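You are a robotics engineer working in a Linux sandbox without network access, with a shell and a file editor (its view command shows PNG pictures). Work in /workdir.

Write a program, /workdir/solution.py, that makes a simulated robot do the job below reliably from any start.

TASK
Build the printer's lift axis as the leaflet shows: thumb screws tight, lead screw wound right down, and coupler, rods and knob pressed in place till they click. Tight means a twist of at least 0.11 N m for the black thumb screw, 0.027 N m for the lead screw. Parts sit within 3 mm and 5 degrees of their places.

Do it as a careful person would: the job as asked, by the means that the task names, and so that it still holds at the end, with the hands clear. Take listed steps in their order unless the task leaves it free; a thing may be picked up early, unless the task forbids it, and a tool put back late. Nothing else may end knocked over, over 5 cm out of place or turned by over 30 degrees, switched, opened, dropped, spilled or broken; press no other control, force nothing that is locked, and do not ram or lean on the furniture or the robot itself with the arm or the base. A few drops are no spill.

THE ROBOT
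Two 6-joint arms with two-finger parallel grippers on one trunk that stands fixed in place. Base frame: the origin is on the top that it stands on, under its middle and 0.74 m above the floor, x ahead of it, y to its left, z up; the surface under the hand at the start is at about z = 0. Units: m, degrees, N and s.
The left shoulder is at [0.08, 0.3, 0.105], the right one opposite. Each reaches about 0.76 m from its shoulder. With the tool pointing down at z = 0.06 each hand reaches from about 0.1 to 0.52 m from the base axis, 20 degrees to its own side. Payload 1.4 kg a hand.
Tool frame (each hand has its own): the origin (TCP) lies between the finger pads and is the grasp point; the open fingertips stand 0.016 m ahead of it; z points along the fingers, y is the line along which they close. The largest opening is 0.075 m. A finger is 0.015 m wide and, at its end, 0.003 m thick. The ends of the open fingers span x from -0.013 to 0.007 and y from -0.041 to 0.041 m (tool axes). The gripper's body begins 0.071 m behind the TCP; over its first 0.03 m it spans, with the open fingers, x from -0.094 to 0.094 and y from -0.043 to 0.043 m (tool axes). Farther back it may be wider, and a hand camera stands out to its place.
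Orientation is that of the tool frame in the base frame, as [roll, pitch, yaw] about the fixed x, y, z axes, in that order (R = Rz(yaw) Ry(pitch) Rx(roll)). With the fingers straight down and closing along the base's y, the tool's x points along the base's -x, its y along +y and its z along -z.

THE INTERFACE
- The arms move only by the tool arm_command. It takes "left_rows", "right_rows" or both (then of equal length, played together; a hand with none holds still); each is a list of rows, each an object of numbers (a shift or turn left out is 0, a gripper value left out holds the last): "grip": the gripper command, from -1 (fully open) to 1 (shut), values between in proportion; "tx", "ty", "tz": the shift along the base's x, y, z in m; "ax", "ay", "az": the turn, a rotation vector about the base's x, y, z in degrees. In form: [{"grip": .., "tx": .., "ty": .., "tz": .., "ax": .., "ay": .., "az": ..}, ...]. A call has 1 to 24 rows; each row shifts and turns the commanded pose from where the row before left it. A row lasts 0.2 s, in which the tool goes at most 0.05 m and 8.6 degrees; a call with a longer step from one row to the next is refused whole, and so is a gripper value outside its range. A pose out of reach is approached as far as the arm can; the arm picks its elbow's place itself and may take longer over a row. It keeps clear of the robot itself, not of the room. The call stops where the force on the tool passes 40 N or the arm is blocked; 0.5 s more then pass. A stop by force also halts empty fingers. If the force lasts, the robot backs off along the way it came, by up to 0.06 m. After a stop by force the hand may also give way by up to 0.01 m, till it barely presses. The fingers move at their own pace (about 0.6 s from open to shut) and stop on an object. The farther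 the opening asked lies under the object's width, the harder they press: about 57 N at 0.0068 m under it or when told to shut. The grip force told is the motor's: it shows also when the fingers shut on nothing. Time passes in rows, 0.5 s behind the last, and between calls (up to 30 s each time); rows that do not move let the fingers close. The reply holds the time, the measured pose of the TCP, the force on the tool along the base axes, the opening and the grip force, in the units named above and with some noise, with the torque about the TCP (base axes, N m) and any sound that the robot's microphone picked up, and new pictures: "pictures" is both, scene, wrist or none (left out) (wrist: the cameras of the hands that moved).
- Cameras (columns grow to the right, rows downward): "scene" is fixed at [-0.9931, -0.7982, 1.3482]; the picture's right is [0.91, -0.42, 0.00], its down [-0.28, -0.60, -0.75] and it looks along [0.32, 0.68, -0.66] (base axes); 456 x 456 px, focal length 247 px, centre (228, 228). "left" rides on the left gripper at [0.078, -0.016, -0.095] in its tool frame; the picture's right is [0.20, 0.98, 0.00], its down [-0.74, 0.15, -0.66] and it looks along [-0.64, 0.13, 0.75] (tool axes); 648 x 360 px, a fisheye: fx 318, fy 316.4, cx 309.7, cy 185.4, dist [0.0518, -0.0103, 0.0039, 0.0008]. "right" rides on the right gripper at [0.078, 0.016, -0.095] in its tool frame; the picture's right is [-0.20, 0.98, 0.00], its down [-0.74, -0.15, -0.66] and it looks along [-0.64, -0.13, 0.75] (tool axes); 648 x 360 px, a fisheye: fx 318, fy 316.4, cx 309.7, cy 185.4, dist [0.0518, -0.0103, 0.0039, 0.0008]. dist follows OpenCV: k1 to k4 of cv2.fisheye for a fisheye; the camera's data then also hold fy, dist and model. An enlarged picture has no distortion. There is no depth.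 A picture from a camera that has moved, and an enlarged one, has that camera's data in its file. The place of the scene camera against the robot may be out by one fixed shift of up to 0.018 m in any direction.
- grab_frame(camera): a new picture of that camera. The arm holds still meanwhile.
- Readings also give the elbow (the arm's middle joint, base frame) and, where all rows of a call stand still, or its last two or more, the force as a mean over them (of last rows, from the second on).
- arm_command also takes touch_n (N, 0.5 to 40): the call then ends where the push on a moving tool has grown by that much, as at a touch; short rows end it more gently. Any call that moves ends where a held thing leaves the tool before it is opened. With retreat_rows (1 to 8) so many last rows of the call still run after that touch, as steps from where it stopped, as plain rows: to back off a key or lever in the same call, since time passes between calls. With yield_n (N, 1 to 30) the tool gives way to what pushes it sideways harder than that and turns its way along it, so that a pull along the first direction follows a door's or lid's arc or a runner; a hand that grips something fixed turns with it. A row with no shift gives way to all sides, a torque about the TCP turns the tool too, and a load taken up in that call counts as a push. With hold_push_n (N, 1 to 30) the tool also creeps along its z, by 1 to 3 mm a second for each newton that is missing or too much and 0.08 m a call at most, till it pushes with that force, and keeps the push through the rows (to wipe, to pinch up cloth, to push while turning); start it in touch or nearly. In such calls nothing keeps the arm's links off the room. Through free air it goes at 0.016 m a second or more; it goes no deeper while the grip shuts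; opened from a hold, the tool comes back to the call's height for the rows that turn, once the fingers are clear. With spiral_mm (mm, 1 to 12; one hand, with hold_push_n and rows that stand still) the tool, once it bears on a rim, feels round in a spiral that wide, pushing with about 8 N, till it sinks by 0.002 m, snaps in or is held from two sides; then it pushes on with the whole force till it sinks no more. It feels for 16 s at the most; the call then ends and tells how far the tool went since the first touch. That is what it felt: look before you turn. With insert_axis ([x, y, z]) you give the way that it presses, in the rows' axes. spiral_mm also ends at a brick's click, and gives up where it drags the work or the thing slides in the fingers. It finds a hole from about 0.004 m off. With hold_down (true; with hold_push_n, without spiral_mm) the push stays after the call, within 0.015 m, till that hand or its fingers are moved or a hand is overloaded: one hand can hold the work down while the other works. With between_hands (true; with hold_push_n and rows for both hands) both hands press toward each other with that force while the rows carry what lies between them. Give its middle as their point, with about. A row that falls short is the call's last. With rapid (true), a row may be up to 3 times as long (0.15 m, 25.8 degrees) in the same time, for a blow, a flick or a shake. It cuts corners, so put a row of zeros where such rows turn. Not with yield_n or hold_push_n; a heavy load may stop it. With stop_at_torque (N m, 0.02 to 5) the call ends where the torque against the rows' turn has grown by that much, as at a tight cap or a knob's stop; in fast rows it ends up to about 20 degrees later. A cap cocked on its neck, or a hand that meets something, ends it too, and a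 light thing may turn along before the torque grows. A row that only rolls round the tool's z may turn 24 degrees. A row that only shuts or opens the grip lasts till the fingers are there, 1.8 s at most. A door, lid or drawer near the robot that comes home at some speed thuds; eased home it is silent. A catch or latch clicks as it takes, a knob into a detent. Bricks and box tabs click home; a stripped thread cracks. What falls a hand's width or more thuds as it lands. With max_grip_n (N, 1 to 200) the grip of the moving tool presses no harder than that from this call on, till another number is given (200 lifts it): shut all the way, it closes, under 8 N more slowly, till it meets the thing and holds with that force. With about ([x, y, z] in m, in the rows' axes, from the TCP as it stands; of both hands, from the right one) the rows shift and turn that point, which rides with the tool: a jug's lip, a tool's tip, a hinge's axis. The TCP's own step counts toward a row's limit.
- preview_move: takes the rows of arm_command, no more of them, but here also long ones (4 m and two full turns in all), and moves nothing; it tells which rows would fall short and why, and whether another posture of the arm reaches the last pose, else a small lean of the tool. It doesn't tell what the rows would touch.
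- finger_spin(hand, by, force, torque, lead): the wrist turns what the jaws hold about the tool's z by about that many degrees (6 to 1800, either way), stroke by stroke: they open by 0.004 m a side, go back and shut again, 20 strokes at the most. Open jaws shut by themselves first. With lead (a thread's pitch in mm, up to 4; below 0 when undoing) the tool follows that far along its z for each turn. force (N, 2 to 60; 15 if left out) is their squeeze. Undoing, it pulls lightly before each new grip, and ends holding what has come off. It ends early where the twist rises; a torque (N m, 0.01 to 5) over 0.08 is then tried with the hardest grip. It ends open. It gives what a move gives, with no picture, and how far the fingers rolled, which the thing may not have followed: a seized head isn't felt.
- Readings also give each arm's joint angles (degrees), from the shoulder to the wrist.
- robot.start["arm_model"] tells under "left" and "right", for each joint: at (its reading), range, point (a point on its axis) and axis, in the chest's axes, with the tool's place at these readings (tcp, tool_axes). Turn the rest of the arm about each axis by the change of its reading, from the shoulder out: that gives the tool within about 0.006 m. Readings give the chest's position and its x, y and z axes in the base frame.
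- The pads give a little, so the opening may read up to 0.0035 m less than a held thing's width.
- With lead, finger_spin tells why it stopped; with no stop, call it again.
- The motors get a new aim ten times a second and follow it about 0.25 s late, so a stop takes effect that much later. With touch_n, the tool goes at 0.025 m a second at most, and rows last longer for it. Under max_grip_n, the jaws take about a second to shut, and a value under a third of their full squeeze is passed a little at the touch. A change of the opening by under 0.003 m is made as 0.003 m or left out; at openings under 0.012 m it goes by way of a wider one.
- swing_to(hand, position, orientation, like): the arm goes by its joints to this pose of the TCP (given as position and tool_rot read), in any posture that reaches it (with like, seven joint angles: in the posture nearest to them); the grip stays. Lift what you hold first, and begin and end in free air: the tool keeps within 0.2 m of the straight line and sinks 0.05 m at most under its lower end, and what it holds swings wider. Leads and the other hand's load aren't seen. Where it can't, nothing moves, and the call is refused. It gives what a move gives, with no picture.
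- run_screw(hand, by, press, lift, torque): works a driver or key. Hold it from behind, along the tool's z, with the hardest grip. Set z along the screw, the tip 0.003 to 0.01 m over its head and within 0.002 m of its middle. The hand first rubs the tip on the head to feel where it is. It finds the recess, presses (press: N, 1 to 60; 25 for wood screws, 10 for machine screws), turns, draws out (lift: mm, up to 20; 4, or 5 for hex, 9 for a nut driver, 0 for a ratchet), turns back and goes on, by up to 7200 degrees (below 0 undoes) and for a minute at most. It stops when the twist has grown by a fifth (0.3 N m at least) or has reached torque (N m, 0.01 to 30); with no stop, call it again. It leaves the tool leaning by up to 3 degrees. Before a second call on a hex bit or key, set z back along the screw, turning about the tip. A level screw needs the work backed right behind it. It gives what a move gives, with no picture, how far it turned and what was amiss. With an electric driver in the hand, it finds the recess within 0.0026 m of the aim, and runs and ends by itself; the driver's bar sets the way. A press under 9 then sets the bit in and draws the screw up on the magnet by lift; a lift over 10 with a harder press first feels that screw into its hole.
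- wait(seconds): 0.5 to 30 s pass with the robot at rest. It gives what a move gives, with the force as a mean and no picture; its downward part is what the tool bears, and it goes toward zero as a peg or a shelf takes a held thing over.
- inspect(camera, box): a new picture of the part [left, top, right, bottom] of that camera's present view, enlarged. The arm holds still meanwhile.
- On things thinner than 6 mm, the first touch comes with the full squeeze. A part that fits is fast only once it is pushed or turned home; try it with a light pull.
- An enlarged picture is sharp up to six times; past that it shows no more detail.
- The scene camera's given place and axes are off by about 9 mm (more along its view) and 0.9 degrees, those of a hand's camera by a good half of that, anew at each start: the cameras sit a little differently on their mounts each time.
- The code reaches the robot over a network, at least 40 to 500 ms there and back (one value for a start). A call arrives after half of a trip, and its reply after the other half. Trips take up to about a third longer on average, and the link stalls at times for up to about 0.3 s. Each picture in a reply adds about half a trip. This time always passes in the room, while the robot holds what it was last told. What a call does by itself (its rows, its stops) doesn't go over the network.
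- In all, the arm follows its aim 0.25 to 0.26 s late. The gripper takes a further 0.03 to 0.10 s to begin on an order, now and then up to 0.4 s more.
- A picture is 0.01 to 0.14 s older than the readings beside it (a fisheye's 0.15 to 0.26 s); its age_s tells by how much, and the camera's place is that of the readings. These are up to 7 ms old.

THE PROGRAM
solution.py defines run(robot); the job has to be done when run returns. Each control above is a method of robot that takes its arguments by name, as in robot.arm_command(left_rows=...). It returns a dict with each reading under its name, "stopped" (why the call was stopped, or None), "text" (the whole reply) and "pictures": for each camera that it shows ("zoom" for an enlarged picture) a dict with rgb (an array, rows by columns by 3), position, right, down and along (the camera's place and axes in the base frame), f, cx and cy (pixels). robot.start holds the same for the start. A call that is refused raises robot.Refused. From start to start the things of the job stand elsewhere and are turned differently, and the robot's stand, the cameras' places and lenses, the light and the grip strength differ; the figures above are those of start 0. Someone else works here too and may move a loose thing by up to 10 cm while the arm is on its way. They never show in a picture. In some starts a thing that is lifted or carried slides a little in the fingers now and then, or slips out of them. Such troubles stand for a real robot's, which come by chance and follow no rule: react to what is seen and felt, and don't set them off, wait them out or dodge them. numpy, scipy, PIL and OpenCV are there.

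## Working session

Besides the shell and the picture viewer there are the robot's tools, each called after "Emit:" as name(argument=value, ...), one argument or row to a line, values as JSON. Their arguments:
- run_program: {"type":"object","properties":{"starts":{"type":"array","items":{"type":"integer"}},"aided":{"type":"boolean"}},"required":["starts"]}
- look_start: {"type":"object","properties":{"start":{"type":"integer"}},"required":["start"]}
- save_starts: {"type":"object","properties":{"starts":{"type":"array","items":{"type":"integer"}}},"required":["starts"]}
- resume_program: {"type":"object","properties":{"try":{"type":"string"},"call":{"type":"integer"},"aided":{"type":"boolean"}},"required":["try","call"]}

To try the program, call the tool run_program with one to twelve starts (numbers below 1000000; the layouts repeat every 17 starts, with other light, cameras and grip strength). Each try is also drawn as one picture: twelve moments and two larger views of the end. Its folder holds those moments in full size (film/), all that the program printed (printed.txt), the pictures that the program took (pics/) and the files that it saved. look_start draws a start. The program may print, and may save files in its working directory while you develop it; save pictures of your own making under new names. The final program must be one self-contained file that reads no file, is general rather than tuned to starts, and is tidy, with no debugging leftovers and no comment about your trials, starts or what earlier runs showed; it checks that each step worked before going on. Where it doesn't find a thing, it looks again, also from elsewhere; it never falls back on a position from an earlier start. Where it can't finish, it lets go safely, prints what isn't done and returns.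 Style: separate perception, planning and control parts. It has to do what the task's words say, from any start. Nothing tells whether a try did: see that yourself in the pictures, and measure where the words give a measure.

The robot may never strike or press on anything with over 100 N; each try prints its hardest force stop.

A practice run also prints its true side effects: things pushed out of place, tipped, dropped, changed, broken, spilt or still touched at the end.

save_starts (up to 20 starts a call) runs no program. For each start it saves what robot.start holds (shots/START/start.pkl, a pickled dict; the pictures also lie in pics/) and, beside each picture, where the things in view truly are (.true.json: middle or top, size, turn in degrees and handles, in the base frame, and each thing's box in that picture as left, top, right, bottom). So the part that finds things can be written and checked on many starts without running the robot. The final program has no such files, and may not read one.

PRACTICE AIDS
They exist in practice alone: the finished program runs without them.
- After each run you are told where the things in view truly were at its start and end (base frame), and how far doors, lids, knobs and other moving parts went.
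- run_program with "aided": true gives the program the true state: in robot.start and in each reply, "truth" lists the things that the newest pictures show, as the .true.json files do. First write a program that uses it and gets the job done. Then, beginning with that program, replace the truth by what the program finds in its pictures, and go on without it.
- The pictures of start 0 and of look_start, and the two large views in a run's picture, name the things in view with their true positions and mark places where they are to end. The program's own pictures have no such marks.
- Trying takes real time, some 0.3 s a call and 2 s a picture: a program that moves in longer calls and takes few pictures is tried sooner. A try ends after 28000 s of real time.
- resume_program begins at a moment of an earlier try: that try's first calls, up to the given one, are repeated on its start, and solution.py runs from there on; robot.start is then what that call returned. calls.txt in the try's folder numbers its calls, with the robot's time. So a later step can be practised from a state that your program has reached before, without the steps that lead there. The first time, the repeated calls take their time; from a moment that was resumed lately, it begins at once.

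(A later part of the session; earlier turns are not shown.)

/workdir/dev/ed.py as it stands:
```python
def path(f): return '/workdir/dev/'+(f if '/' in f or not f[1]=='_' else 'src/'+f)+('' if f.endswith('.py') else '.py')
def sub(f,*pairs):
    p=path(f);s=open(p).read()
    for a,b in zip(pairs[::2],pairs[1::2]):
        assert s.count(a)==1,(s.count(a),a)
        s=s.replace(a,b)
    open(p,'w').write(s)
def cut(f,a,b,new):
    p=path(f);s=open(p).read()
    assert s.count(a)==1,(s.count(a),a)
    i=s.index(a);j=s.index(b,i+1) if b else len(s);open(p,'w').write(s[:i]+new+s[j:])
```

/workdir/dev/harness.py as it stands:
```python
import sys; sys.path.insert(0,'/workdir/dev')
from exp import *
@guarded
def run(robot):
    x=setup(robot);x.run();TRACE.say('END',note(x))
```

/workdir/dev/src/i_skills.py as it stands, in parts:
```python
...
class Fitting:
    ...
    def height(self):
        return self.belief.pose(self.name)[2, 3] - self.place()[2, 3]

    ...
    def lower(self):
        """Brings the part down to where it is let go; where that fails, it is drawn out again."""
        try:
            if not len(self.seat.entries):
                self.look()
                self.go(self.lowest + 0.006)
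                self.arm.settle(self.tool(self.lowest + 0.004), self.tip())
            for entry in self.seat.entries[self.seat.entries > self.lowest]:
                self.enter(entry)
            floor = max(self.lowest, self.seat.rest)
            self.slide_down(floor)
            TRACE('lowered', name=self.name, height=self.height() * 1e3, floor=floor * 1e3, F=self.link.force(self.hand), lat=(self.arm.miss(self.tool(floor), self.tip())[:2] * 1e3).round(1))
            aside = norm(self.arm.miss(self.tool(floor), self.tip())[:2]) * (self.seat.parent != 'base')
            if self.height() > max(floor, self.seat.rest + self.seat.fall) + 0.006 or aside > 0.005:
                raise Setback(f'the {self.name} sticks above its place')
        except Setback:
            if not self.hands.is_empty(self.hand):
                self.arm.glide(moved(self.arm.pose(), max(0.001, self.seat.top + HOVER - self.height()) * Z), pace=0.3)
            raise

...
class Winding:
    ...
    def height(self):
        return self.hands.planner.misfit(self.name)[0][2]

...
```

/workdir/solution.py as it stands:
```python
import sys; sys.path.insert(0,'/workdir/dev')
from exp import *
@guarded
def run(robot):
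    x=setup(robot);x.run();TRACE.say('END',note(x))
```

```bash
cd /workdir/dev; cat > e1.py <<'EOF'
from ed import *
sub('i_skills',"""            if self.height() > max(floor, self.seat.rest + self.seat.fall) + 0.006 or aside > 0.005:
""","""            highest = max(floor, self.seat.rest + self.seat.fall) + 0.006
            if self.height() > (min(highest, self.seat.top - 0.002) if self.seat.top > self.lowest else highest) or aside > 0.005:
""")
EOF
python3 e1.py; cp harness.py ../solution.py; rm -f ../runs/063*/00[0-9][0-9].ck ../runs/060*/00[0-9][0-9].ck
```

```text
(no output)
```

Emit:
run_program(
  starts=[137,138,139,140,141,142,143,144,145],
  aided=true,
)

```text
start 137: the program ran to its end; ended at 2568 s after 1306 calls; force stops 0; side effects: none; picture: runs/070_start137/film.png
truly, at the start (base frame, m): axis foot middle [0.179, 0.1, 0.023], turned -87.0 degrees; lift motor middle [0.118, -0.152, 0.03], turned -88.0 degrees; motor strap middle [0.274, 0.284, 0.004], turned -68.0 degrees; stop sleeve middle [0.285, -0.005, 0.03], turned 16.0 degrees; brass bushing middle [0.366, 0.159, 0.012], turned -54.0 degrees; stop sleeve middle [0.348, 0.11, 0.03], turned 104.0 degrees; brass bushing middle [0.271, 0.131, 0.012], turned -177.0 degrees; lift carriage middle [0.226, -0.231, 0.01], turned -39.0 degrees; top block middle [0.125, -0.04, 0.009], turned 153.0 degrees; black thumb screw middle [0.362, -0.162, 0.026], turned 90.0 degrees; guide rod middle [0.362, -0.036, 0.09], turned 90.0 degrees; black thumb screw middle [0.408, -0.217, 0.006], turned -22.0 degrees; guide rod middle [0.362, -0.078, 0.09], turned 90.0 degrees; shaft coupler middle [0.259, 0.2, 0.01], turned 31.0 degrees; lead screw middle [0.362, -0.12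, 0.073], turned 90.0 degrees; jog knob middle [0.248, 0.379, 0.009], turned 66.0 degrees
truly, at the end (base frame, m): axis foot middle [0.176, 0.099, 0.023], turned -90.0 degrees; lift motor middle [0.177, 0.099, 0.038], turned 90.0 degrees; motor strap middle [0.176, 0.099, 0.05], turned -91.0 degrees; stop sleeve middle [0.177, 0.141, 0.058], turned 26.0 degrees; brass bushing middle [0.176, 0.057, 0.101], turned -123.0 degrees; stop sleeve middle [0.176, 0.057, 0.058], turned -92.0 degrees; brass bushing middle [0.177, 0.141, 0.101], turned 166.0 degrees; lift carriage middle [0.176, 0.099, 0.098], turned 89.0 degrees; top block middle [0.176, 0.099, 0.175], turned 90.0 degrees; black thumb screw middle [0.207, 0.099, 0.053], turned -151.0 degrees; guide rod middle [0.176, 0.057, 0.093], turned -106.0 degrees; shaft coupler middle [0.177, 0.099, 0.069], turned 152.0 degrees; lead screw middle [0.176, 0.099, 0.138], turned 105.0 degrees; jog knob middle [0.176, 0.099, 0.202], turned -40.0 degrees; output carrier middle [0.197, 0.485, 0.018], turned -105.0 degrees; output bearing middle [0.267, 0.472, 0.004], turned 90.0 degrees
The lift axis is built.

start 138: the program ran to its end; ended at 2083 s after 1264 calls; force stops 0; side effects: none; picture: runs/070_start138/film.png
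truly, at the start (base frame, m): axis foot middle [0.227, -0.158, 0.023], turned -140.0 degrees; lift motor middle [0.373, -0.055, 0.03], turned 119.0 degrees; motor strap middle [0.31, 0.124, 0.004], turned -93.0 degrees; stop sleeve middle [0.394, 0.019, 0.03], turned 170.0 degrees; brass bushing middle [0.501, -0.245, 0.012], turned -14.0 degrees; lift carriage middle [0.301, -0.311, 0.01], turned -157.0 degrees; top block middle [0.527, -0.382, 0.009], turned -41.0 degrees; black thumb screw middle [0.412, -0.312, 0.026], turned 90.0 degrees; guide rod middle [0.412, -0.186, 0.09], turned 90.0 degrees; black thumb screw middle [0.418, -0.405, 0.009], turned -134.0 degrees; guide rod middle [0.412, -0.225, 0.09], turned 90.0 degrees; shaft coupler middle [0.353, 0.227, 0.01], turned 21.0 degrees; lead screw middle [0.412, -0.273, 0.073], turned 91.0 degrees; jog knob middle [0.405, 0.178, 0.009], turned 43.0 degrees; filament drive wheel middle [0.38, 0.322, 0.009], turned 90.0 degrees; output bearing middle [0.317, 0.322, 0.004], turned 90.0 degrees
truly, at the end (base frame, m): axis foot middle [0.229, -0.158, 0.023], turned -139.0 degrees; motor strap middle [0.228, -0.158, 0.05], turned 40.0 degrees; brass bushing middle [0.26, -0.131, 0.101], turned -106.0 degrees; top block middle [0.229, -0.158, 0.175], turned 41.0 degrees; shaft coupler middle [0.229, -0.158, 0.069], turned 43.0 degrees; lead screw middle [0.228, -0.158, 0.138], turned 162.0 degrees; jog knob middle [0.228, -0.158, 0.202], turned 53.0 degrees; ring gear middle [0.264, 0.426, 0.015], turned -82.0 degrees; output bearing middle [0.317, 0.322, 0.004], turned 90.0 degrees; gearbox cover middle [0.374, 0.409, 0.007], turned -100.0 degrees; filament drive wheel middle [0.38, 0.322, 0.009],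 turned 90.0 degrees; planet carrier middle [0.247, 0.665, 0.014], turned -70.0 degrees; leaflet middle [0.591, 0.55, 0.133], turned -90.0 degrees
The lift axis is built.

start 139: the program ran to its end; ended at 1870 s after 1229 calls; force stops 0; side effects: none; picture: runs/070_start139/film.png
truly, at the start (base frame, m): axis foot middle [0.283, -0.061, 0.023], turned -80.0 degrees; lift motor middle [0.391, 0.055, 0.03], turned -92.0 degrees; motor strap middle [0.255, 0.181, 0.004], turned -116.0 degrees; stop sleeve middle [0.231, -0.181, 0.03], turned -173.0 degrees; brass bushing middle [0.386, -0.072, 0.012], turned 156.0 degrees; lift carriage middle [0.284, -0.264, 0.01], turned -143.0 degrees; top block middle [0.067, -0.129, 0.009], turned -137.0 degrees; black thumb screw middle [0.412, -0.262, 0.026], turned 90.0 degrees; guide rod middle [0.412, -0.136, 0.09], turned 90.0 degrees; black thumb screw middle [0.406, -0.354, 0.009], turned -76.0 degrees; guide rod middle [0.412, -0.178, 0.09], turned 90.0 degrees; shaft coupler middle [0.268, 0.073, 0.01], turned 39.0 degrees; lead screw middle [0.412, -0.22, 0.073], turned 90.0 degrees; jog knob middle [0.318, 0.083, 0.009], turned 126.0 degrees; filament drive wheel middle [0.38, 0.372, 0.009], turned 90.0 degrees; output bearing middle [0.317, 0.372, 0.004], turned 90.0 degrees
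truly, at the end (base frame, m): axis foot middle [0.283, -0.061, 0.023], turned -80.0 degrees; lift motor middle [0.283, -0.061, 0.038], turned -170.0 degrees; motor strap middle [0.283, -0.061, 0.05], turned 100.0 degrees; stop sleeve middle [0.29, -0.102, 0.058], turned -114.0 degrees; brass bushing middle [0.275, -0.02, 0.101], turned 178.0 degrees; lift carriage middle [0.283, -0.061, 0.098], turned -80.0 degrees; top block middle [0.283, -0.061, 0.175], turned 100.0 degrees; guide rod middle [0.275, -0.019, 0.093], turned 101.0 degrees; guide rod middle [0.29, -0.102, 0.093], turned 115.0 degrees; shaft coupler middle [0.283, -0.061, 0.069], turned -163.0 degrees; lead screw middle [0.283, -0.061, 0.138], turned -4.0 degrees; jog knob middle [0.283, -0.061, 0.202], turned 121.0 degrees; ring gear middle [0.264, 0.476, 0.015], turned -82.0 degrees; output carrier middle [0.247, 0.385, 0.018], turned -105.0 degrees; planet carrier middle [0.247, 0.715, 0.014], turned -70.0 degrees
The lift axis is built.

start 140: the program ran to its end; ended at 2080 s after 1263 calls; force stops 0; side effects: none; picture: runs/070_start140/film.png
truly, at the start (base frame, m): axis foot middle [0.255, 0.019, 0.023], turned -4.0 degrees; lift motor middle [0.376, 0.099, 0.03], turned 2.0 degrees; motor strap middle [0.3, 0.17, 0.004], turned -71.0 degrees; stop sleeve middle [0.265, -0.079, 0.03], turned 115.0 degrees; brass bushing middle [0.27, -0.143, 0.012], turned 23.0 degrees; lift carriage middle [0.164, -0.142, 0.01], turned 51.0 degrees; top block middle [0.259, -0.244, 0.009], turned -92.0 degrees; black thumb screw middle [0.325, -0.248, 0.006], turned 180.0 degrees; guide rod middle [0.362, -0.086, 0.09], turned 90.0 degrees; black thumb screw middle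 [0.444, -0.27, 0.009], turned -124.0 degrees; guide rod middle [0.362, -0.128, 0.09], turned 90.0 degrees; lead screw middle [0.362, -0.17, 0.073], turned 90.0 degrees; jog knob middle [0.346, 0.254, 0.009], turned 24.0 degrees; filament drive wheel middle [0.33, 0.422, 0.009], turned 90.0 degrees; output bearing middle [0.267, 0.422, 0.004], turned 90.0 degrees; gearbox cover middle [0.324, 0.509, 0.007], turned -100.0 degrees
truly, at the end (base frame, m): axis foot middle [0.255, 0.018, 0.023], turned -3.0 degrees; lift motor middle [0.255, 0.018, 0.038], turned -93.0 degrees; motor strap middle [0.254, 0.018, 0.05], turned 176.0 degrees; stop sleeve middle [0.297, 0.016, 0.058], turned -7.0 degrees; brass bushing middle [0.296, 0.015, 0.101], turned 45.0 degrees; stop sleeve middle [0.212, 0.021, 0.058], turned 25.0 degrees; brass bushing middle [0.212, 0.02, 0.101], turned 107.0 degrees; lift carriage middle [0.255, 0.018, 0.098], turned 177.0 degrees; top block middle [0.255, 0.018, 0.175], turned -4.0 degrees; black thumb screw middle [0.256, 0.049, 0.053], turned -31.0 degrees; shaft coupler middle [0.255, 0.018, 0.069], turned 101.0 degrees; lead screw middle [0.255, 0.018, 0.138], turned 132.0 degrees; jog knob middle [0.255, 0.018, 0.202], turned -11.0 degrees; leaflet middle [0.541, 0.65, 0.133], turned -90.0 degrees
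The lift axis is built.

start 141: the program ran to its end; ended at 2324 s after 1246 calls; force stops 0; side effects: none; picture: runs/070_start141/film.png
truly, at the start (base frame, m): axis foot middle [0.305, -0.155, 0.023], turned -96.0 degrees; stop sleeve middle [0.313, 0.144, 0.03], turned -166.0 degrees; brass bushing middle [0.358, 0.012, 0.012], turned 89.0 degrees; stop sleeve middle [0.184, -0.199, 0.03], turned -163.0 degrees; brass bushing middle [0.44, 0.045, 0.012], turned -135.0 degrees; lift carriage middle [0.221, -0.311, 0.01], turned -22.0 degrees; top block middle [0.343, -0.425, 0.009], turned 104.0 degrees; black thumb screw middle [0.461, -0.387, 0.009], turned -100.0 degrees; guide rod middle [0.412, -0.236, 0.09], turned 90.0 degrees; black thumb screw middle [0.413, -0.494, 0.009], turned 122.0 degrees; guide rod middle [0.412, -0.278, 0.09], turned 90.0 degrees; shaft coupler middle [0.448, -0.062, 0.01], turned -113.0 degrees; lead screw middle [0.412, -0.32, 0.073], turned 90.0 degrees; jog knob middle [0.288, 0.017, 0.009], turned -113.0 degrees; filament drive wheel middle [0.38, 0.272, 0.009], turned 90.0 degrees; gearbox cover middle [0.374, 0.359, 0.007], turned -100.0 degrees
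truly, at the end (base frame, m): axis foot middle [0.304, -0.157, 0.023], turned -96.0 degrees; lift motor middle [0.304, -0.157, 0.038], turned -6.0 degrees; motor strap middle [0.304, -0.156, 0.05], turned -96.0 degrees; stop sleeve middle [0.299, -0.198, 0.058], turned 128.0 degrees; stop sleeve middle [0.308, -0.114, 0.058], turned -123.0 degrees; brass bushing middle [0.308, -0.115, 0.101], turned -141.0 degrees; lift carriage middle [0.304, -0.156, 0.098], turned 85.0 degrees; top block middle [0.304, -0.156, 0.175], turned -96.0 degrees; lead screw middle [0.304, -0.156, 0.138], turned 115.0 degrees; jog knob middle [0.304, -0.156, 0.202], turned -133.0 degrees; ring gear middle [0.264, 0.376, 0.015], turned -82.0 degrees; gearbox cover middle [0.374, 0.359, 0.007], turned -100.0 degrees; planet carrier middle [0.247, 0.615, 0.014], turned -70.0 degrees; output bearing middle [0.317, 0.272, 0.004], turned 90.0 degrees; filament drive wheel middle [0.38, 0.272, 0.009], turned 90.0 degrees; leaflet middle [0.591, 0.5, 0.133], turned -90.0 degrees
The lift axis is built.

start 142: the program ran to its end; ended at 2209 s after 1308 calls; force stops 0; side effects: none; picture: runs/070_start142/film.png
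truly, at the start (base frame, m): axis foot middle [0.184, -0.09, 0.023], turned -54.0 degrees; lift motor middle [0.296, 0.273, 0.03], turned 99.0 degrees; motor strap middle [0.245, 0.173, 0.004], turned -118.0 degrees; brass bushing middle [0.336, 0.169, 0.012], turned 111.0 degrees; stop sleeve middle [0.406, 0.104, 0.03], turned -149.0 degrees; lift carriage middle [0.279, -0.312, 0.01], turned -80.0 degrees; top block middle [0.333, -0.078, 0.009], turned 45.0 degrees; black thumb screw middle [0.518, -0.296, 0.009], turned 153.0 degrees; guide rod middle [0.412, -0.136, 0.09], turned 90.0 degrees; black thumb screw middle [0.424, -0.344, 0.009], turned 10.0 degrees; guide rod middle [0.412, -0.178, 0.09], turned 90.0 degrees; shaft coupler middle [0.303, 0.078, 0.01], turned -147.0 degrees; lead screw middle [0.412, -0.22, 0.073], turned 90.0 degrees; jog knob middle [0.413, 0.221, 0.009], turned 113.0 degrees; filament drive wheel middle [0.38, 0.372, 0.009], turned 90.0 degrees; output bearing middle [0.317, 0.372, 0.004], turned 90.0 degrees
truly, at the end (base frame, m): axis foot middle [0.184, -0.089, 0.023], turned -54.0 degrees; lift motor middle [0.184, -0.089, 0.038], turned -54.0 degrees; motor strap middle [0.184, -0.089, 0.05], turned -53.0 degrees; stop sleeve middle [0.159, -0.055, 0.058], turned 44.0 degrees; brass bushing middle [0.209, -0.123, 0.101], turned 116.0 degrees; stop sleeve middle [0.209, -0.124, 0.058], turned -143.0 degrees; lift carriage middle [0.184, -0.089, 0.098], turned 126.0 degrees; top block middle [0.184, -0.089, 0.175], turned 126.0 degrees; shaft coupler middle [0.184, -0.089, 0.069], turned 15.0 degrees; lead screw middle [0.184, -0.089, 0.138], turned 127.0 degrees; jog knob middle [0.184, -0.089, 0.202], turned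 60.0 degrees; ring gear middle [0.264, 0.476, 0.015], turned -82.0 degrees; output bearing middle [0.317, 0.372, 0.004], turned 90.0 degrees; gearbox cover middle [0.374, 0.459, 0.007], turned -100.0 degrees; filament drive wheel middle [0.38, 0.372, 0.009], turned 90.0 degrees; planet carrier middle [0.247, 0.715, 0.014], turned -70.0 degrees
The lift axis is built.

start 143: the program ran to its end; ended at 2123 s after 1390 calls; force stops 0; side effects: none; picture: runs/070_start143/film.png
truly, at the start (base frame, m): axis foot middle [0.175, -0.089, 0.023], turned -66.0 degrees; lift motor middle [0.435, -0.056, 0.03], turned 20.0 degrees; motor strap middle [0.376, 0.054, 0.004], turned -66.0 degrees; stop sleeve middle [0.303, 0.121, 0.03], turned -1.0 degrees; brass bushing middle [0.263, 0.204, 0.012], turned -53.0 degrees; lift carriage middle [0.25, -0.268, 0.01], turned 167.0 degrees; top block middle [0.321, -0.128, 0.009], turned 97.0 degrees; black thumb screw middle [0.383, -0.291, 0.009], turned -85.0 degrees; guide rod middle [0.412, -0.186, 0.09], turned 90.0 degrees; black thumb screw middle [0.489, -0.371, 0.009], turned 136.0 degrees; guide rod middle [0.412, -0.225, 0.09], turned 90.0 degrees; lead screw middle [0.412, -0.273, 0.073], turned 91.0 degrees; jog knob middle [0.259, 0.068, 0.009], turned -60.0 degrees; filament drive wheel middle [0.38, 0.322, 0.009], turned 90.0 degrees; output bearing middle [0.317, 0.322, 0.004], turned 90.0 degrees; gearbox cover middle [0.374, 0.409, 0.007], turned -100.0 degrees
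truly, at the end (base frame, m): axis foot middle [0.176, -0.091, 0.023], turned -68.0 degrees; motor strap middle [0.175, -0.091, 0.05], turned -68.0 degrees; stop sleeve middle [0.191, -0.13, 0.058], turned -11.0 degrees; brass bushing middle [0.16, -0.052, 0.101], turned -64.0 degrees; stop sleeve middle [0.16, -0.052, 0.058], turned -109.0 degrees; lift carriage middle [0.176, -0.09, 0.098], turned -68.0 degrees; top block middle [0.176, -0.091, 0.175], turned 112.0 degrees; shaft coupler middle [0.176, -0.091, 0.069], turned -70.0 degrees; lead screw middle [0.176, -0.09, 0.138], turned -157.0 degrees; jog knob middle [0.176, -0.09, 0.202], turned -84.0 degrees; ring gear middle [0.264, 0.426, 0.015], turned -82.0 degrees; output bearing middle [0.317, 0.322, 0.004], turned 90.0 degrees; gearbox cover middle [0.374, 0.409, 0.007], turned -100.0 degrees; filament drive wheel middle [0.38, 0.322, 0.009], turned 90.0 degrees; planet carrier middle [0.247, 0.665, 0.014], turned -70.0 degrees; leaflet middle [0.591, 0.55, 0.133], turned -90.0 degrees
The lift axis is built.

start 144: the program ran to its end; ended at 2403 s after 1326 calls; force stops 0; side effects: none; picture: runs/070_start144/film.png
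truly, at the start (base frame, m): axis foot middle [0.288, -0.011, 0.023], turned -166.0 degrees; lift motor middle [0.192, 0.141, 0.03], turned 108.0 degrees; motor strap middle [0.271, 0.264, 0.004], turned -93.0 degrees; stop sleeve middle [0.419, 0.02, 0.03], turned 160.0 degrees; brass bushing middle [0.402, 0.074, 0.012], turned -123.0 degrees; brass bushing middle [0.233, 0.368, 0.012], turned -93.0 degrees; lift carriage middle [0.144, -0.123, 0.01], turned 7.0 degrees; top block middle [0.258, -0.209, 0.009], turned -66.0 degrees; black thumb screw middle [0.486, -0.252, 0.009], turned -49.0 degrees; guide rod middle [0.412, -0.036, 0.09], turned 90.0 degrees; black thumb screw middle [0.494, -0.276, 0.009], turned -42.0 degrees; guide rod middle [0.412, -0.078, 0.09], turned 90.0 degrees; shaft coupler middle [0.456, 0.28, 0.01], turned -139.0 degrees; lead screw middle [0.412, -0.12, 0.073], turned 90.0 degrees; jog knob middle [0.314, 0.139, 0.009], turned 86.0 degrees; filament drive wheel middle [0.38, 0.472, 0.009], turned 90.0 degrees
truly, at the end (base frame, m): axis foot middle [0.287, -0.01, 0.023], turned -166.0 degrees; motor strap middle [0.287, -0.01, 0.05], turned -166.0 degrees; lift carriage middle [0.287, -0.011, 0.098], turned 15.0 degrees; top block middle [0.287, -0.01, 0.175], turned 14.0 degrees; black thumb screw middle [0.295, -0.041, 0.053], turned -83.0 degrees; black thumb screw middle [0.279, 0.02, 0.053], turned 64.0 degrees; lead screw middle [0.287, -0.011, 0.138], turned 90.0 degrees; jog knob middle [0.287, -0.011, 0.202], turned -128.0 degrees; output carrier middle [0.247, 0.485, 0.018], turned -105.0 degrees; output bearing middle [0.317, 0.472, 0.004], turned 90.0 degrees; ring gear middle [0.264, 0.576, 0.015], turned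 -82.0 degrees; filament drive wheel middle [0.38, 0.472, 0.009], turned 90.0 degrees; gearbox cover middle [0.374, 0.559, 0.007], turned -100.0 degrees
The lift axis is built.

start 145: the program ran to its end; ended at 2128 s after 1196 calls; force stops 0; side effects: none; picture: runs/070_start145/film.png
truly, at the start (base frame, m): axis foot middle [0.357, -0.237, 0.023], turned 177.0 degrees; lift motor middle [0.095, -0.144, 0.03], turned -49.0 degrees; motor strap middle [0.233, -0.143, 0.004], turned -107.0 degrees; brass bushing middle [0.253, -0.419, 0.012], turned -76.0 degrees; brass bushing middle [0.32, -0.138, 0.012], turned 38.0 degrees; lift carriage middle [0.136, -0.465, 0.01], turned 106.0 degrees; top block middle [0.303, -0.553, 0.009], turned -121.0 degrees; black thumb screw middle [0.358, -0.442, 0.009], turned -110.0 degrees; guide rod middle [0.412, -0.336, 0.09], turned 90.0 degrees; guide rod middle [0.412, -0.378, 0.09], turned 90.0 degrees; lead screw middle [0.412, -0.42, 0.073], turned 90.0 degrees; jog knob middle [0.44, -0.034, 0.009], turned -128.0 degrees; gearbox cover middle [0.374, 0.259, 0.007], turned -100.0 degrees; filament drive wheel middle [0.38, 0.172, 0.009], turned 90.0 degrees; ring gear middle [0.264, 0.276, 0.015], turned -82.0 degrees; output bearing middle [0.317, 0.172, 0.004], turned 90.0 degrees
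truly, at the end (base frame, m): axis foot middle [0.357, -0.238, 0.023], turned 177.0 degrees; lift motor middle [0.357, -0.238, 0.038], turned -3.0 degrees; motor strap middle [0.357, -0.238, 0.05], turned -3.0 degrees; stop sleeve middle [0.399, -0.24, 0.058], turned 142.0 degrees; brass bushing middle [0.315, -0.236, 0.101], turned 2.0 degrees; stop sleeve middle [0.315, -0.236, 0.058], turned -99.0 degrees; brass bushing middle [0.399, -0.24, 0.101], turned 24.0 degrees; lift carriage middle [0.357, -0.238, 0.098], turned 177.0 degrees; top block middle [0.357, -0.238, 0.175], turned -3.0 degrees; guide rod middle [0.399, -0.24, 0.093], turned 57.0 degrees; black thumb screw middle [0.355, -0.269, 0.053], turned 8.0 degrees; guide rod middle [0.315, -0.236, 0.093], turned 147.0 degrees; shaft coupler middle [0.357, -0.238, 0.069], turned 164.0 degrees; lead screw middle [0.357, -0.238, 0.138], turned 133.0 degrees; jog knob middle [0.357, -0.238, 0.202], turned -147.0 degrees; planet carrier middle [0.247, 0.515, 0.014], turned -70.0 degrees
The lift axis is built.
```

```bash
cd /workdir/dev; python3 hl.py 070 | cut -c1-150 | uniq -f1 -c | head -70
```

```text
      1 == 070_start137
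      2 [776] !! fit the sleeve 2 : the sleeve 2 sticks above its place fit, put, lower]
      1 [852]  held sleeve 2 0.74 -> 0.8 [-1, 1, 0, 1, 0, 0]
      1 [868] !! fit the sleeve 2 : the sleeve 2 sticks above its place fit, put, lower]
      1 [877]  held sleeve 2 0.75 -> 0.76 [1, -1, -1, -1, -1, 1]
      1 [1027] !! fit the bushing 2 : Missing the bushing 2 is not where it was fit, fetch, take, grasp]
      1 [1306 2568] END foot [0.176, 0.099] -90 | top block [0, 0, -1]/0 | knob [0, 0, 0]/0
      1 == 070_start138
      1 [177] name=motor attempt=5 push=0.0 past=6.3961 F=[ 0.3 
      1 [301]  held screw 2 0.72 -> 0.87 [-7, 0, 2, 0, 17, 0]
      1 [302] !! fit the screw 2 : the screw 2 has slid in the fingers put, lower, enter, look]
      1 [774] !! fit the sleeve 1 : the sleeve 1 sticks above its place fit, put, lower]
      1 [1176]  held top block 0.52 -> 0.53 [-2, -1, 0, -1, 0, 0]
      1 [1206] !! fit the knob : Missing the knob is not where it was , take, grasp, close_on]
      1 [1264 2083] END foot [0.229, -0.158] -139 | top block [0, 0, -1]/0 | knob [-1, 0, 0]/0
      1 == 070_start139
      1 [748] !! fit the rod 2 : the rod 2 does not go in fit, put, lower, enter]
      1 [757] review name=rod 2 pinch=[ 0.001  -0.0001  0.1084] tilt=0.4517 at=[ 0.3007 -0.092   0.0485] hole=None
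      1 [1229 1870] END foot [0.283, -0.061] -80 | top block [0, 0, -1]/0 | knob [0, 0, 0]/0
      1 == 070_start140
      1 [766]  held sleeve 1 0.71 -> 0.74 [-1, 0, -2, -1, 0, 0]
      1 [1181] !! fit the top block : the left arm stopped: a pose was out of reach approach, travel, follow]
      1 [1197]  held top block 0.56 -> 0.57 [-2, 1, 0, 1, 0, 0]
      1 [1263 2080] END foot [0.255, 0.018] -3 | top block [0, 0, -1]/0 | knob [0, 0, 0]/0
      1 == 070_start141
      1 [141]  held motor 0.26 -> 0.84 [1, 0, -4, 0, -3, 0]
      1 [288]  held screw 2 0.87 -> 0.89 [-7, 0, 1, 0, 15, 0]
      1 [289] !! fit the screw 2 : the screw 2 has slid in the fingers put, lower, enter, look]
      1 [638]  held coupler 0.81 -> 0.82 [1, 0, -2, 0, -1, 0]
      1 [749]  held sleeve 1 0.43 -> 0.54 [0, 0, 0, 0, 0, 0]
      1 [821] !! fit the sleeve 2 : the sleeve 2 sticks above its place fit, put, lower]
      1 [1246 2324] END foot [0.304, -0.157] -96 | top block [0, 1, -1]/0 | knob [0, 1, 0]/0
      1 == 070_start142
      1 [213] !! fit the screw 1 : the right arm stopped: stopped in row 3 (right hand): the held thing left the tool; the commanded pose is now  approach, tr
      1 [626]  held coupler 0.48 -> 0.75 [3, 0, -4, 0, -5, -1]
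      1 [627] !! fit the coupler : the coupler has slid in the fingers put, lower, enter, look]
      1 [641]  held coupler 0.76 -> 0.79 [-4, 0, 0, 0, 9, 0]
      1 [642] !! fit the coupler : the coupler has slid in the fingers put, lower, enter, look]
      1 [656]  held coupler 0.54 -> 0.72 [2, 0, 1, 0, -5, 0]
      1 [657] !! fit the coupler : the coupler has slid in the fingers put, lower, enter, look]
      1 [666]  held coupler 0.72 -> 0.76 [-2, 0, 1, 0, 5, -1]
      1 [1070] name=lead screw attempt=5 push=0.0 past=2.1794 F=[
      1 [1196] !! wind the lead screw down : the lead screw has stopped short of its place wind_down]
      1 [1308 2208] END foot [0.184, -0.089] -54 | top block [0, 0, -1]/0 | knob [0, 0, 0]/0
      1 == 070_start143
      1 [854]  held bushing 1 0.6 -> 0.66 [0, 0, 0, 0, 0, 0]
      1 [942]  held lead screw 0.6 -> 0.69 [3, -1, 1, 0, 0, 0]
      1 [970] name=lead screw attempt=5 push=0.0 past=0.3034 F=[
      1 [997] !! fit the lead screw : the lead screw does not go in fit, put, lower, enter]
      1 [1005]  held lead screw 0.62 -> 0.66 [3, -1, 11, 0, 1, 0]
      1 [1006] review name=lead screw pinch=[-0.0102  0.0022  0.0725] tilt=20.9637 at=[ 0.1762 -0.085   0.1353] hole=None
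      1 [1016]  held lead screw 0.29 -> 0.46 [12, 1, 7, 0, -1, 0]
      1 [1018] !! fit the lead screw : the lead screw has slid in the fingers put, lower, enter, look]
      1 [1027]  held lead screw 0.37 -> 0.66 [-7, -1, -5, 0, 1, -2]
      1 [1028] review name=lead screw pinch=[-0.0159  0.0017  0.0705] tilt=21.2996 at=[ 0.1786 -0.0843  0.1314] hole=None
      1 [1041]  held lead screw 0.53 -> 0.56 [-2, 0, 3, 0, 0, 0]
      1 [1046] !! fit the lead screw : the lead screw does not go in fit, put, lower, enter]
      1 [1054]  held lead screw 0.53 -> 0.54 [-2, 0, -4, 0, 0, 1]
      1 [1055] review name=lead screw pinch=[-0.0115  0.0016  0.0719] tilt=20.9857 at=[ 0.1748 -0.0926  0.1172] hole=None
      1 [1068]  held lead screw 0.5 -> 0.62 [-4, 0, 6, 0, 1, 0]
      1 [1070] !! fit the lead screw : the lead screw has slid in the fingers put, lower, enter, look]
      1 [1078]  held lead screw 0.46 -> 0.58 [-8, 0, -8, 0, -1, 0]
      1 [1081] review name=lead screw pinch=[-0.0003  0.0023  0.0853] tilt=20.9902 at=[ 0.4025 -0.2712  0.034 ] hole=None
      1 [1092]  held lead screw 0.54 -> 0.59 [12, -1, 7, -1, -1, -1]
      1 [1094] !! fit the lead screw : the lead screw has slid in the fingers put, lower, enter, look]
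      1 [1102]  held lead screw 0.47 -> 0.51 [-7, 1, 4, 0, 1, -1]
      1 [1105] review name=lead screw pinch=[-0.0064  0.0019  0.0837] tilt=20.33 at=[ 0.1808 -0.0881  0.1235] hole=None
      1 [1116]  held lead screw 0.75 -> 0.8 [-5, 1, 4, 1, 3, 0]
      1 [1390 2123] END foot [0.176, -0.091] -68 | top block [0, 0, -1]/0 | knob [0, 1, 0]/0
      1 == 070_start144
```

```bash
cd /workdir/dev; wc -l src/*; df -h /workdir | tail -1; ls /workdir/runs | tail -12; python3 hl.py 070 | cut -c1-150 | uniq -f1 -c | tail -60
```

```text
   132 src/a_geometry.py
   118 src/b_shapes.py
   175 src/b_tparts.py
   177 src/c_robot.py
   266 src/d_edges.py
   177 src/e_belief.py
   430 src/f_eyes.py
   236 src/f_map.py
   219 src/g_plan.py
   451 src/g_tgrasp.py
   212 src/h_control.py
   479 src/i_skills.py
   352 src/j_find.py
   286 src/j_job.py
  3710 total
/dev/vda        252G   51G   31G  63% /
067_start135
068_start135
069_start131
070_start137
070_start138
070_start139
070_start140
070_start141
070_start142
070_start143
070_start144
070_start145
      1 [1229 1870] END foot [0.283, -0.061] -80 | top block [0, 0, -1]/0 | knob [0, 0, 0]/0
      1 == 070_start140
      1 [766]  held sleeve 1 0.71 -> 0.74 [-1, 0, -2, -1, 0, 0]
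      1 [1181] !! fit the top block : the left arm stopped: a pose was out of reach approach, travel, follow]
      1 [1197]  held top block 0.56 -> 0.57 [-2, 1, 0, 1, 0, 0]
      1 [1263 2080] END foot [0.255, 0.018] -3 | top block [0, 0, -1]/0 | knob [0, 0, 0]/0
      1 == 070_start141
      1 [141]  held motor 0.26 -> 0.84 [1, 0, -4, 0, -3, 0]
      1 [288]  held screw 2 0.87 -> 0.89 [-7, 0, 1, 0, 15, 0]
      1 [289] !! fit the screw 2 : the screw 2 has slid in the fingers put, lower, enter, look]
      1 [638]  held coupler 0.81 -> 0.82 [1, 0, -2, 0, -1, 0]
      1 [749]  held sleeve 1 0.43 -> 0.54 [0, 0, 0, 0, 0, 0]
      1 [821] !! fit the sleeve 2 : the sleeve 2 sticks above its place fit, put, lower]
      1 [1246 2324] END foot [0.304, -0.157] -96 | top block [0, 1, -1]/0 | knob [0, 1, 0]/0
      1 == 070_start142
      1 [213] !! fit the screw 1 : the right arm stopped: stopped in row 3 (right hand): the held thing left the tool; the commanded pose is now  approach, tr
      1 [626]  held coupler 0.48 -> 0.75 [3, 0, -4, 0, -5, -1]
      1 [627] !! fit the coupler : the coupler has slid in the fingers put, lower, enter, look]
      1 [641]  held coupler 0.76 -> 0.79 [-4, 0, 0, 0, 9, 0]
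      1 [642] !! fit the coupler : the coupler has slid in the fingers put, lower, enter, look]
      1 [656]  held coupler 0.54 -> 0.72 [2, 0, 1, 0, -5, 0]
      1 [657] !! fit the coupler : the coupler has slid in the fingers put, lower, enter, look]
      1 [666]  held coupler 0.72 -> 0.76 [-2, 0, 1, 0, 5, -1]
      1 [1070] name=lead screw attempt=5 push=0.0 past=2.1794 F=[
      1 [1196] !! wind the lead screw down : the lead screw has stopped short of its place wind_down]
      1 [1308 2208] END foot [0.184, -0.089] -54 | top block [0, 0, -1]/0 | knob [0, 0, 0]/0
      1 == 070_start143
      1 [854]  held bushing 1 0.6 -> 0.66 [0, 0, 0, 0, 0, 0]
      1 [942]  held lead screw 0.6 -> 0.69 [3, -1, 1, 0, 0, 0]
      1 [970] name=lead screw attempt=5 push=0.0 past=0.3034 F=[
      1 [997] !! fit the lead screw : the lead screw does not go in fit, put, lower, enter]
      1 [1005]  held lead screw 0.62 -> 0.66 [3, -1, 11, 0, 1, 0]
      1 [1006] review name=lead screw pinch=[-0.0102  0.0022  0.0725] tilt=20.9637 at=[ 0.1762 -0.085   0.1353] hole=None
      1 [1016]  held lead screw 0.29 -> 0.46 [12, 1, 7, 0, -1, 0]
      1 [1018] !! fit the lead screw : the lead screw has slid in the fingers put, lower, enter, look]
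      1 [1027]  held lead screw 0.37 -> 0.66 [-7, -1, -5, 0, 1, -2]
      1 [1028] review name=lead screw pinch=[-0.0159  0.0017  0.0705] tilt=21.2996 at=[ 0.1786 -0.0843  0.1314] hole=None
      1 [1041]  held lead screw 0.53 -> 0.56 [-2, 0, 3, 0, 0, 0]
      1 [1046] !! fit the lead screw : the lead screw does not go in fit, put, lower, enter]
      1 [1054]  held lead screw 0.53 -> 0.54 [-2, 0, -4, 0, 0, 1]
      1 [1055] review name=lead screw pinch=[-0.0115  0.0016  0.0719] tilt=20.9857 at=[ 0.1748 -0.0926  0.1172] hole=None
      1 [1068]  held lead screw 0.5 -> 0.62 [-4, 0, 6, 0, 1, 0]
      1 [1070] !! fit the lead screw : the lead screw has slid in the fingers put, lower, enter, look]
      1 [1078]  held lead screw 0.46 -> 0.58 [-8, 0, -8, 0, -1, 0]
      1 [1081] review name=lead screw pinch=[-0.0003  0.0023  0.0853] tilt=20.9902 at=[ 0.4025 -0.2712  0.034 ] hole=None
      1 [1092]  held lead screw 0.54 -> 0.59 [12, -1, 7, -1, -1, -1]
      1 [1094] !! fit the lead screw : the lead screw has slid in the fingers put, lower, enter, look]
      1 [1102]  held lead screw 0.47 -> 0.51 [-7, 1, 4, 0, 1, -1]
      1 [1105] review name=lead screw pinch=[-0.0064  0.0019  0.0837] tilt=20.33 at=[ 0.1808 -0.0881  0.1235] hole=None
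      1 [1116]  held lead screw 0.75 -> 0.8 [-5, 1, 4, 1, 3, 0]
      1 [1390 2123] END foot [0.176, -0.091] -68 | top block [0, 0, -1]/0 | knob [0, 1, 0]/0
      1 == 070_start144
      1 [148]  held motor 0.61 -> 0.86 [0, 0, 1, 0, 0, 0]
      1 [1159]  held top block 0.59 -> 0.61 [-1, 0, 1, -1, -1, 0]
      1 [1191] ; the commanded pose is now the measured one ['heard: thud']
      1 [1191] !! fit the knob : the right arm stopped: stopped in row 11 (right hand): the held thing left the tool; the commanded pose is now approach, trav
      1 [1241] !! fit the knob : Missing the knob is not where it was fit, fetch, take, grasp]
      1 [1326 2402] END foot [0.287, -0.01] -166 | top block [0, 0, -1]/0 | knob [0, -1, 0]/0
      1 == 070_start145
      1 [1196 2128] END foot [0.357, -0.238] 177 | top block [0, 0, -1]/0 | knob [0, 0, 0]/0
```

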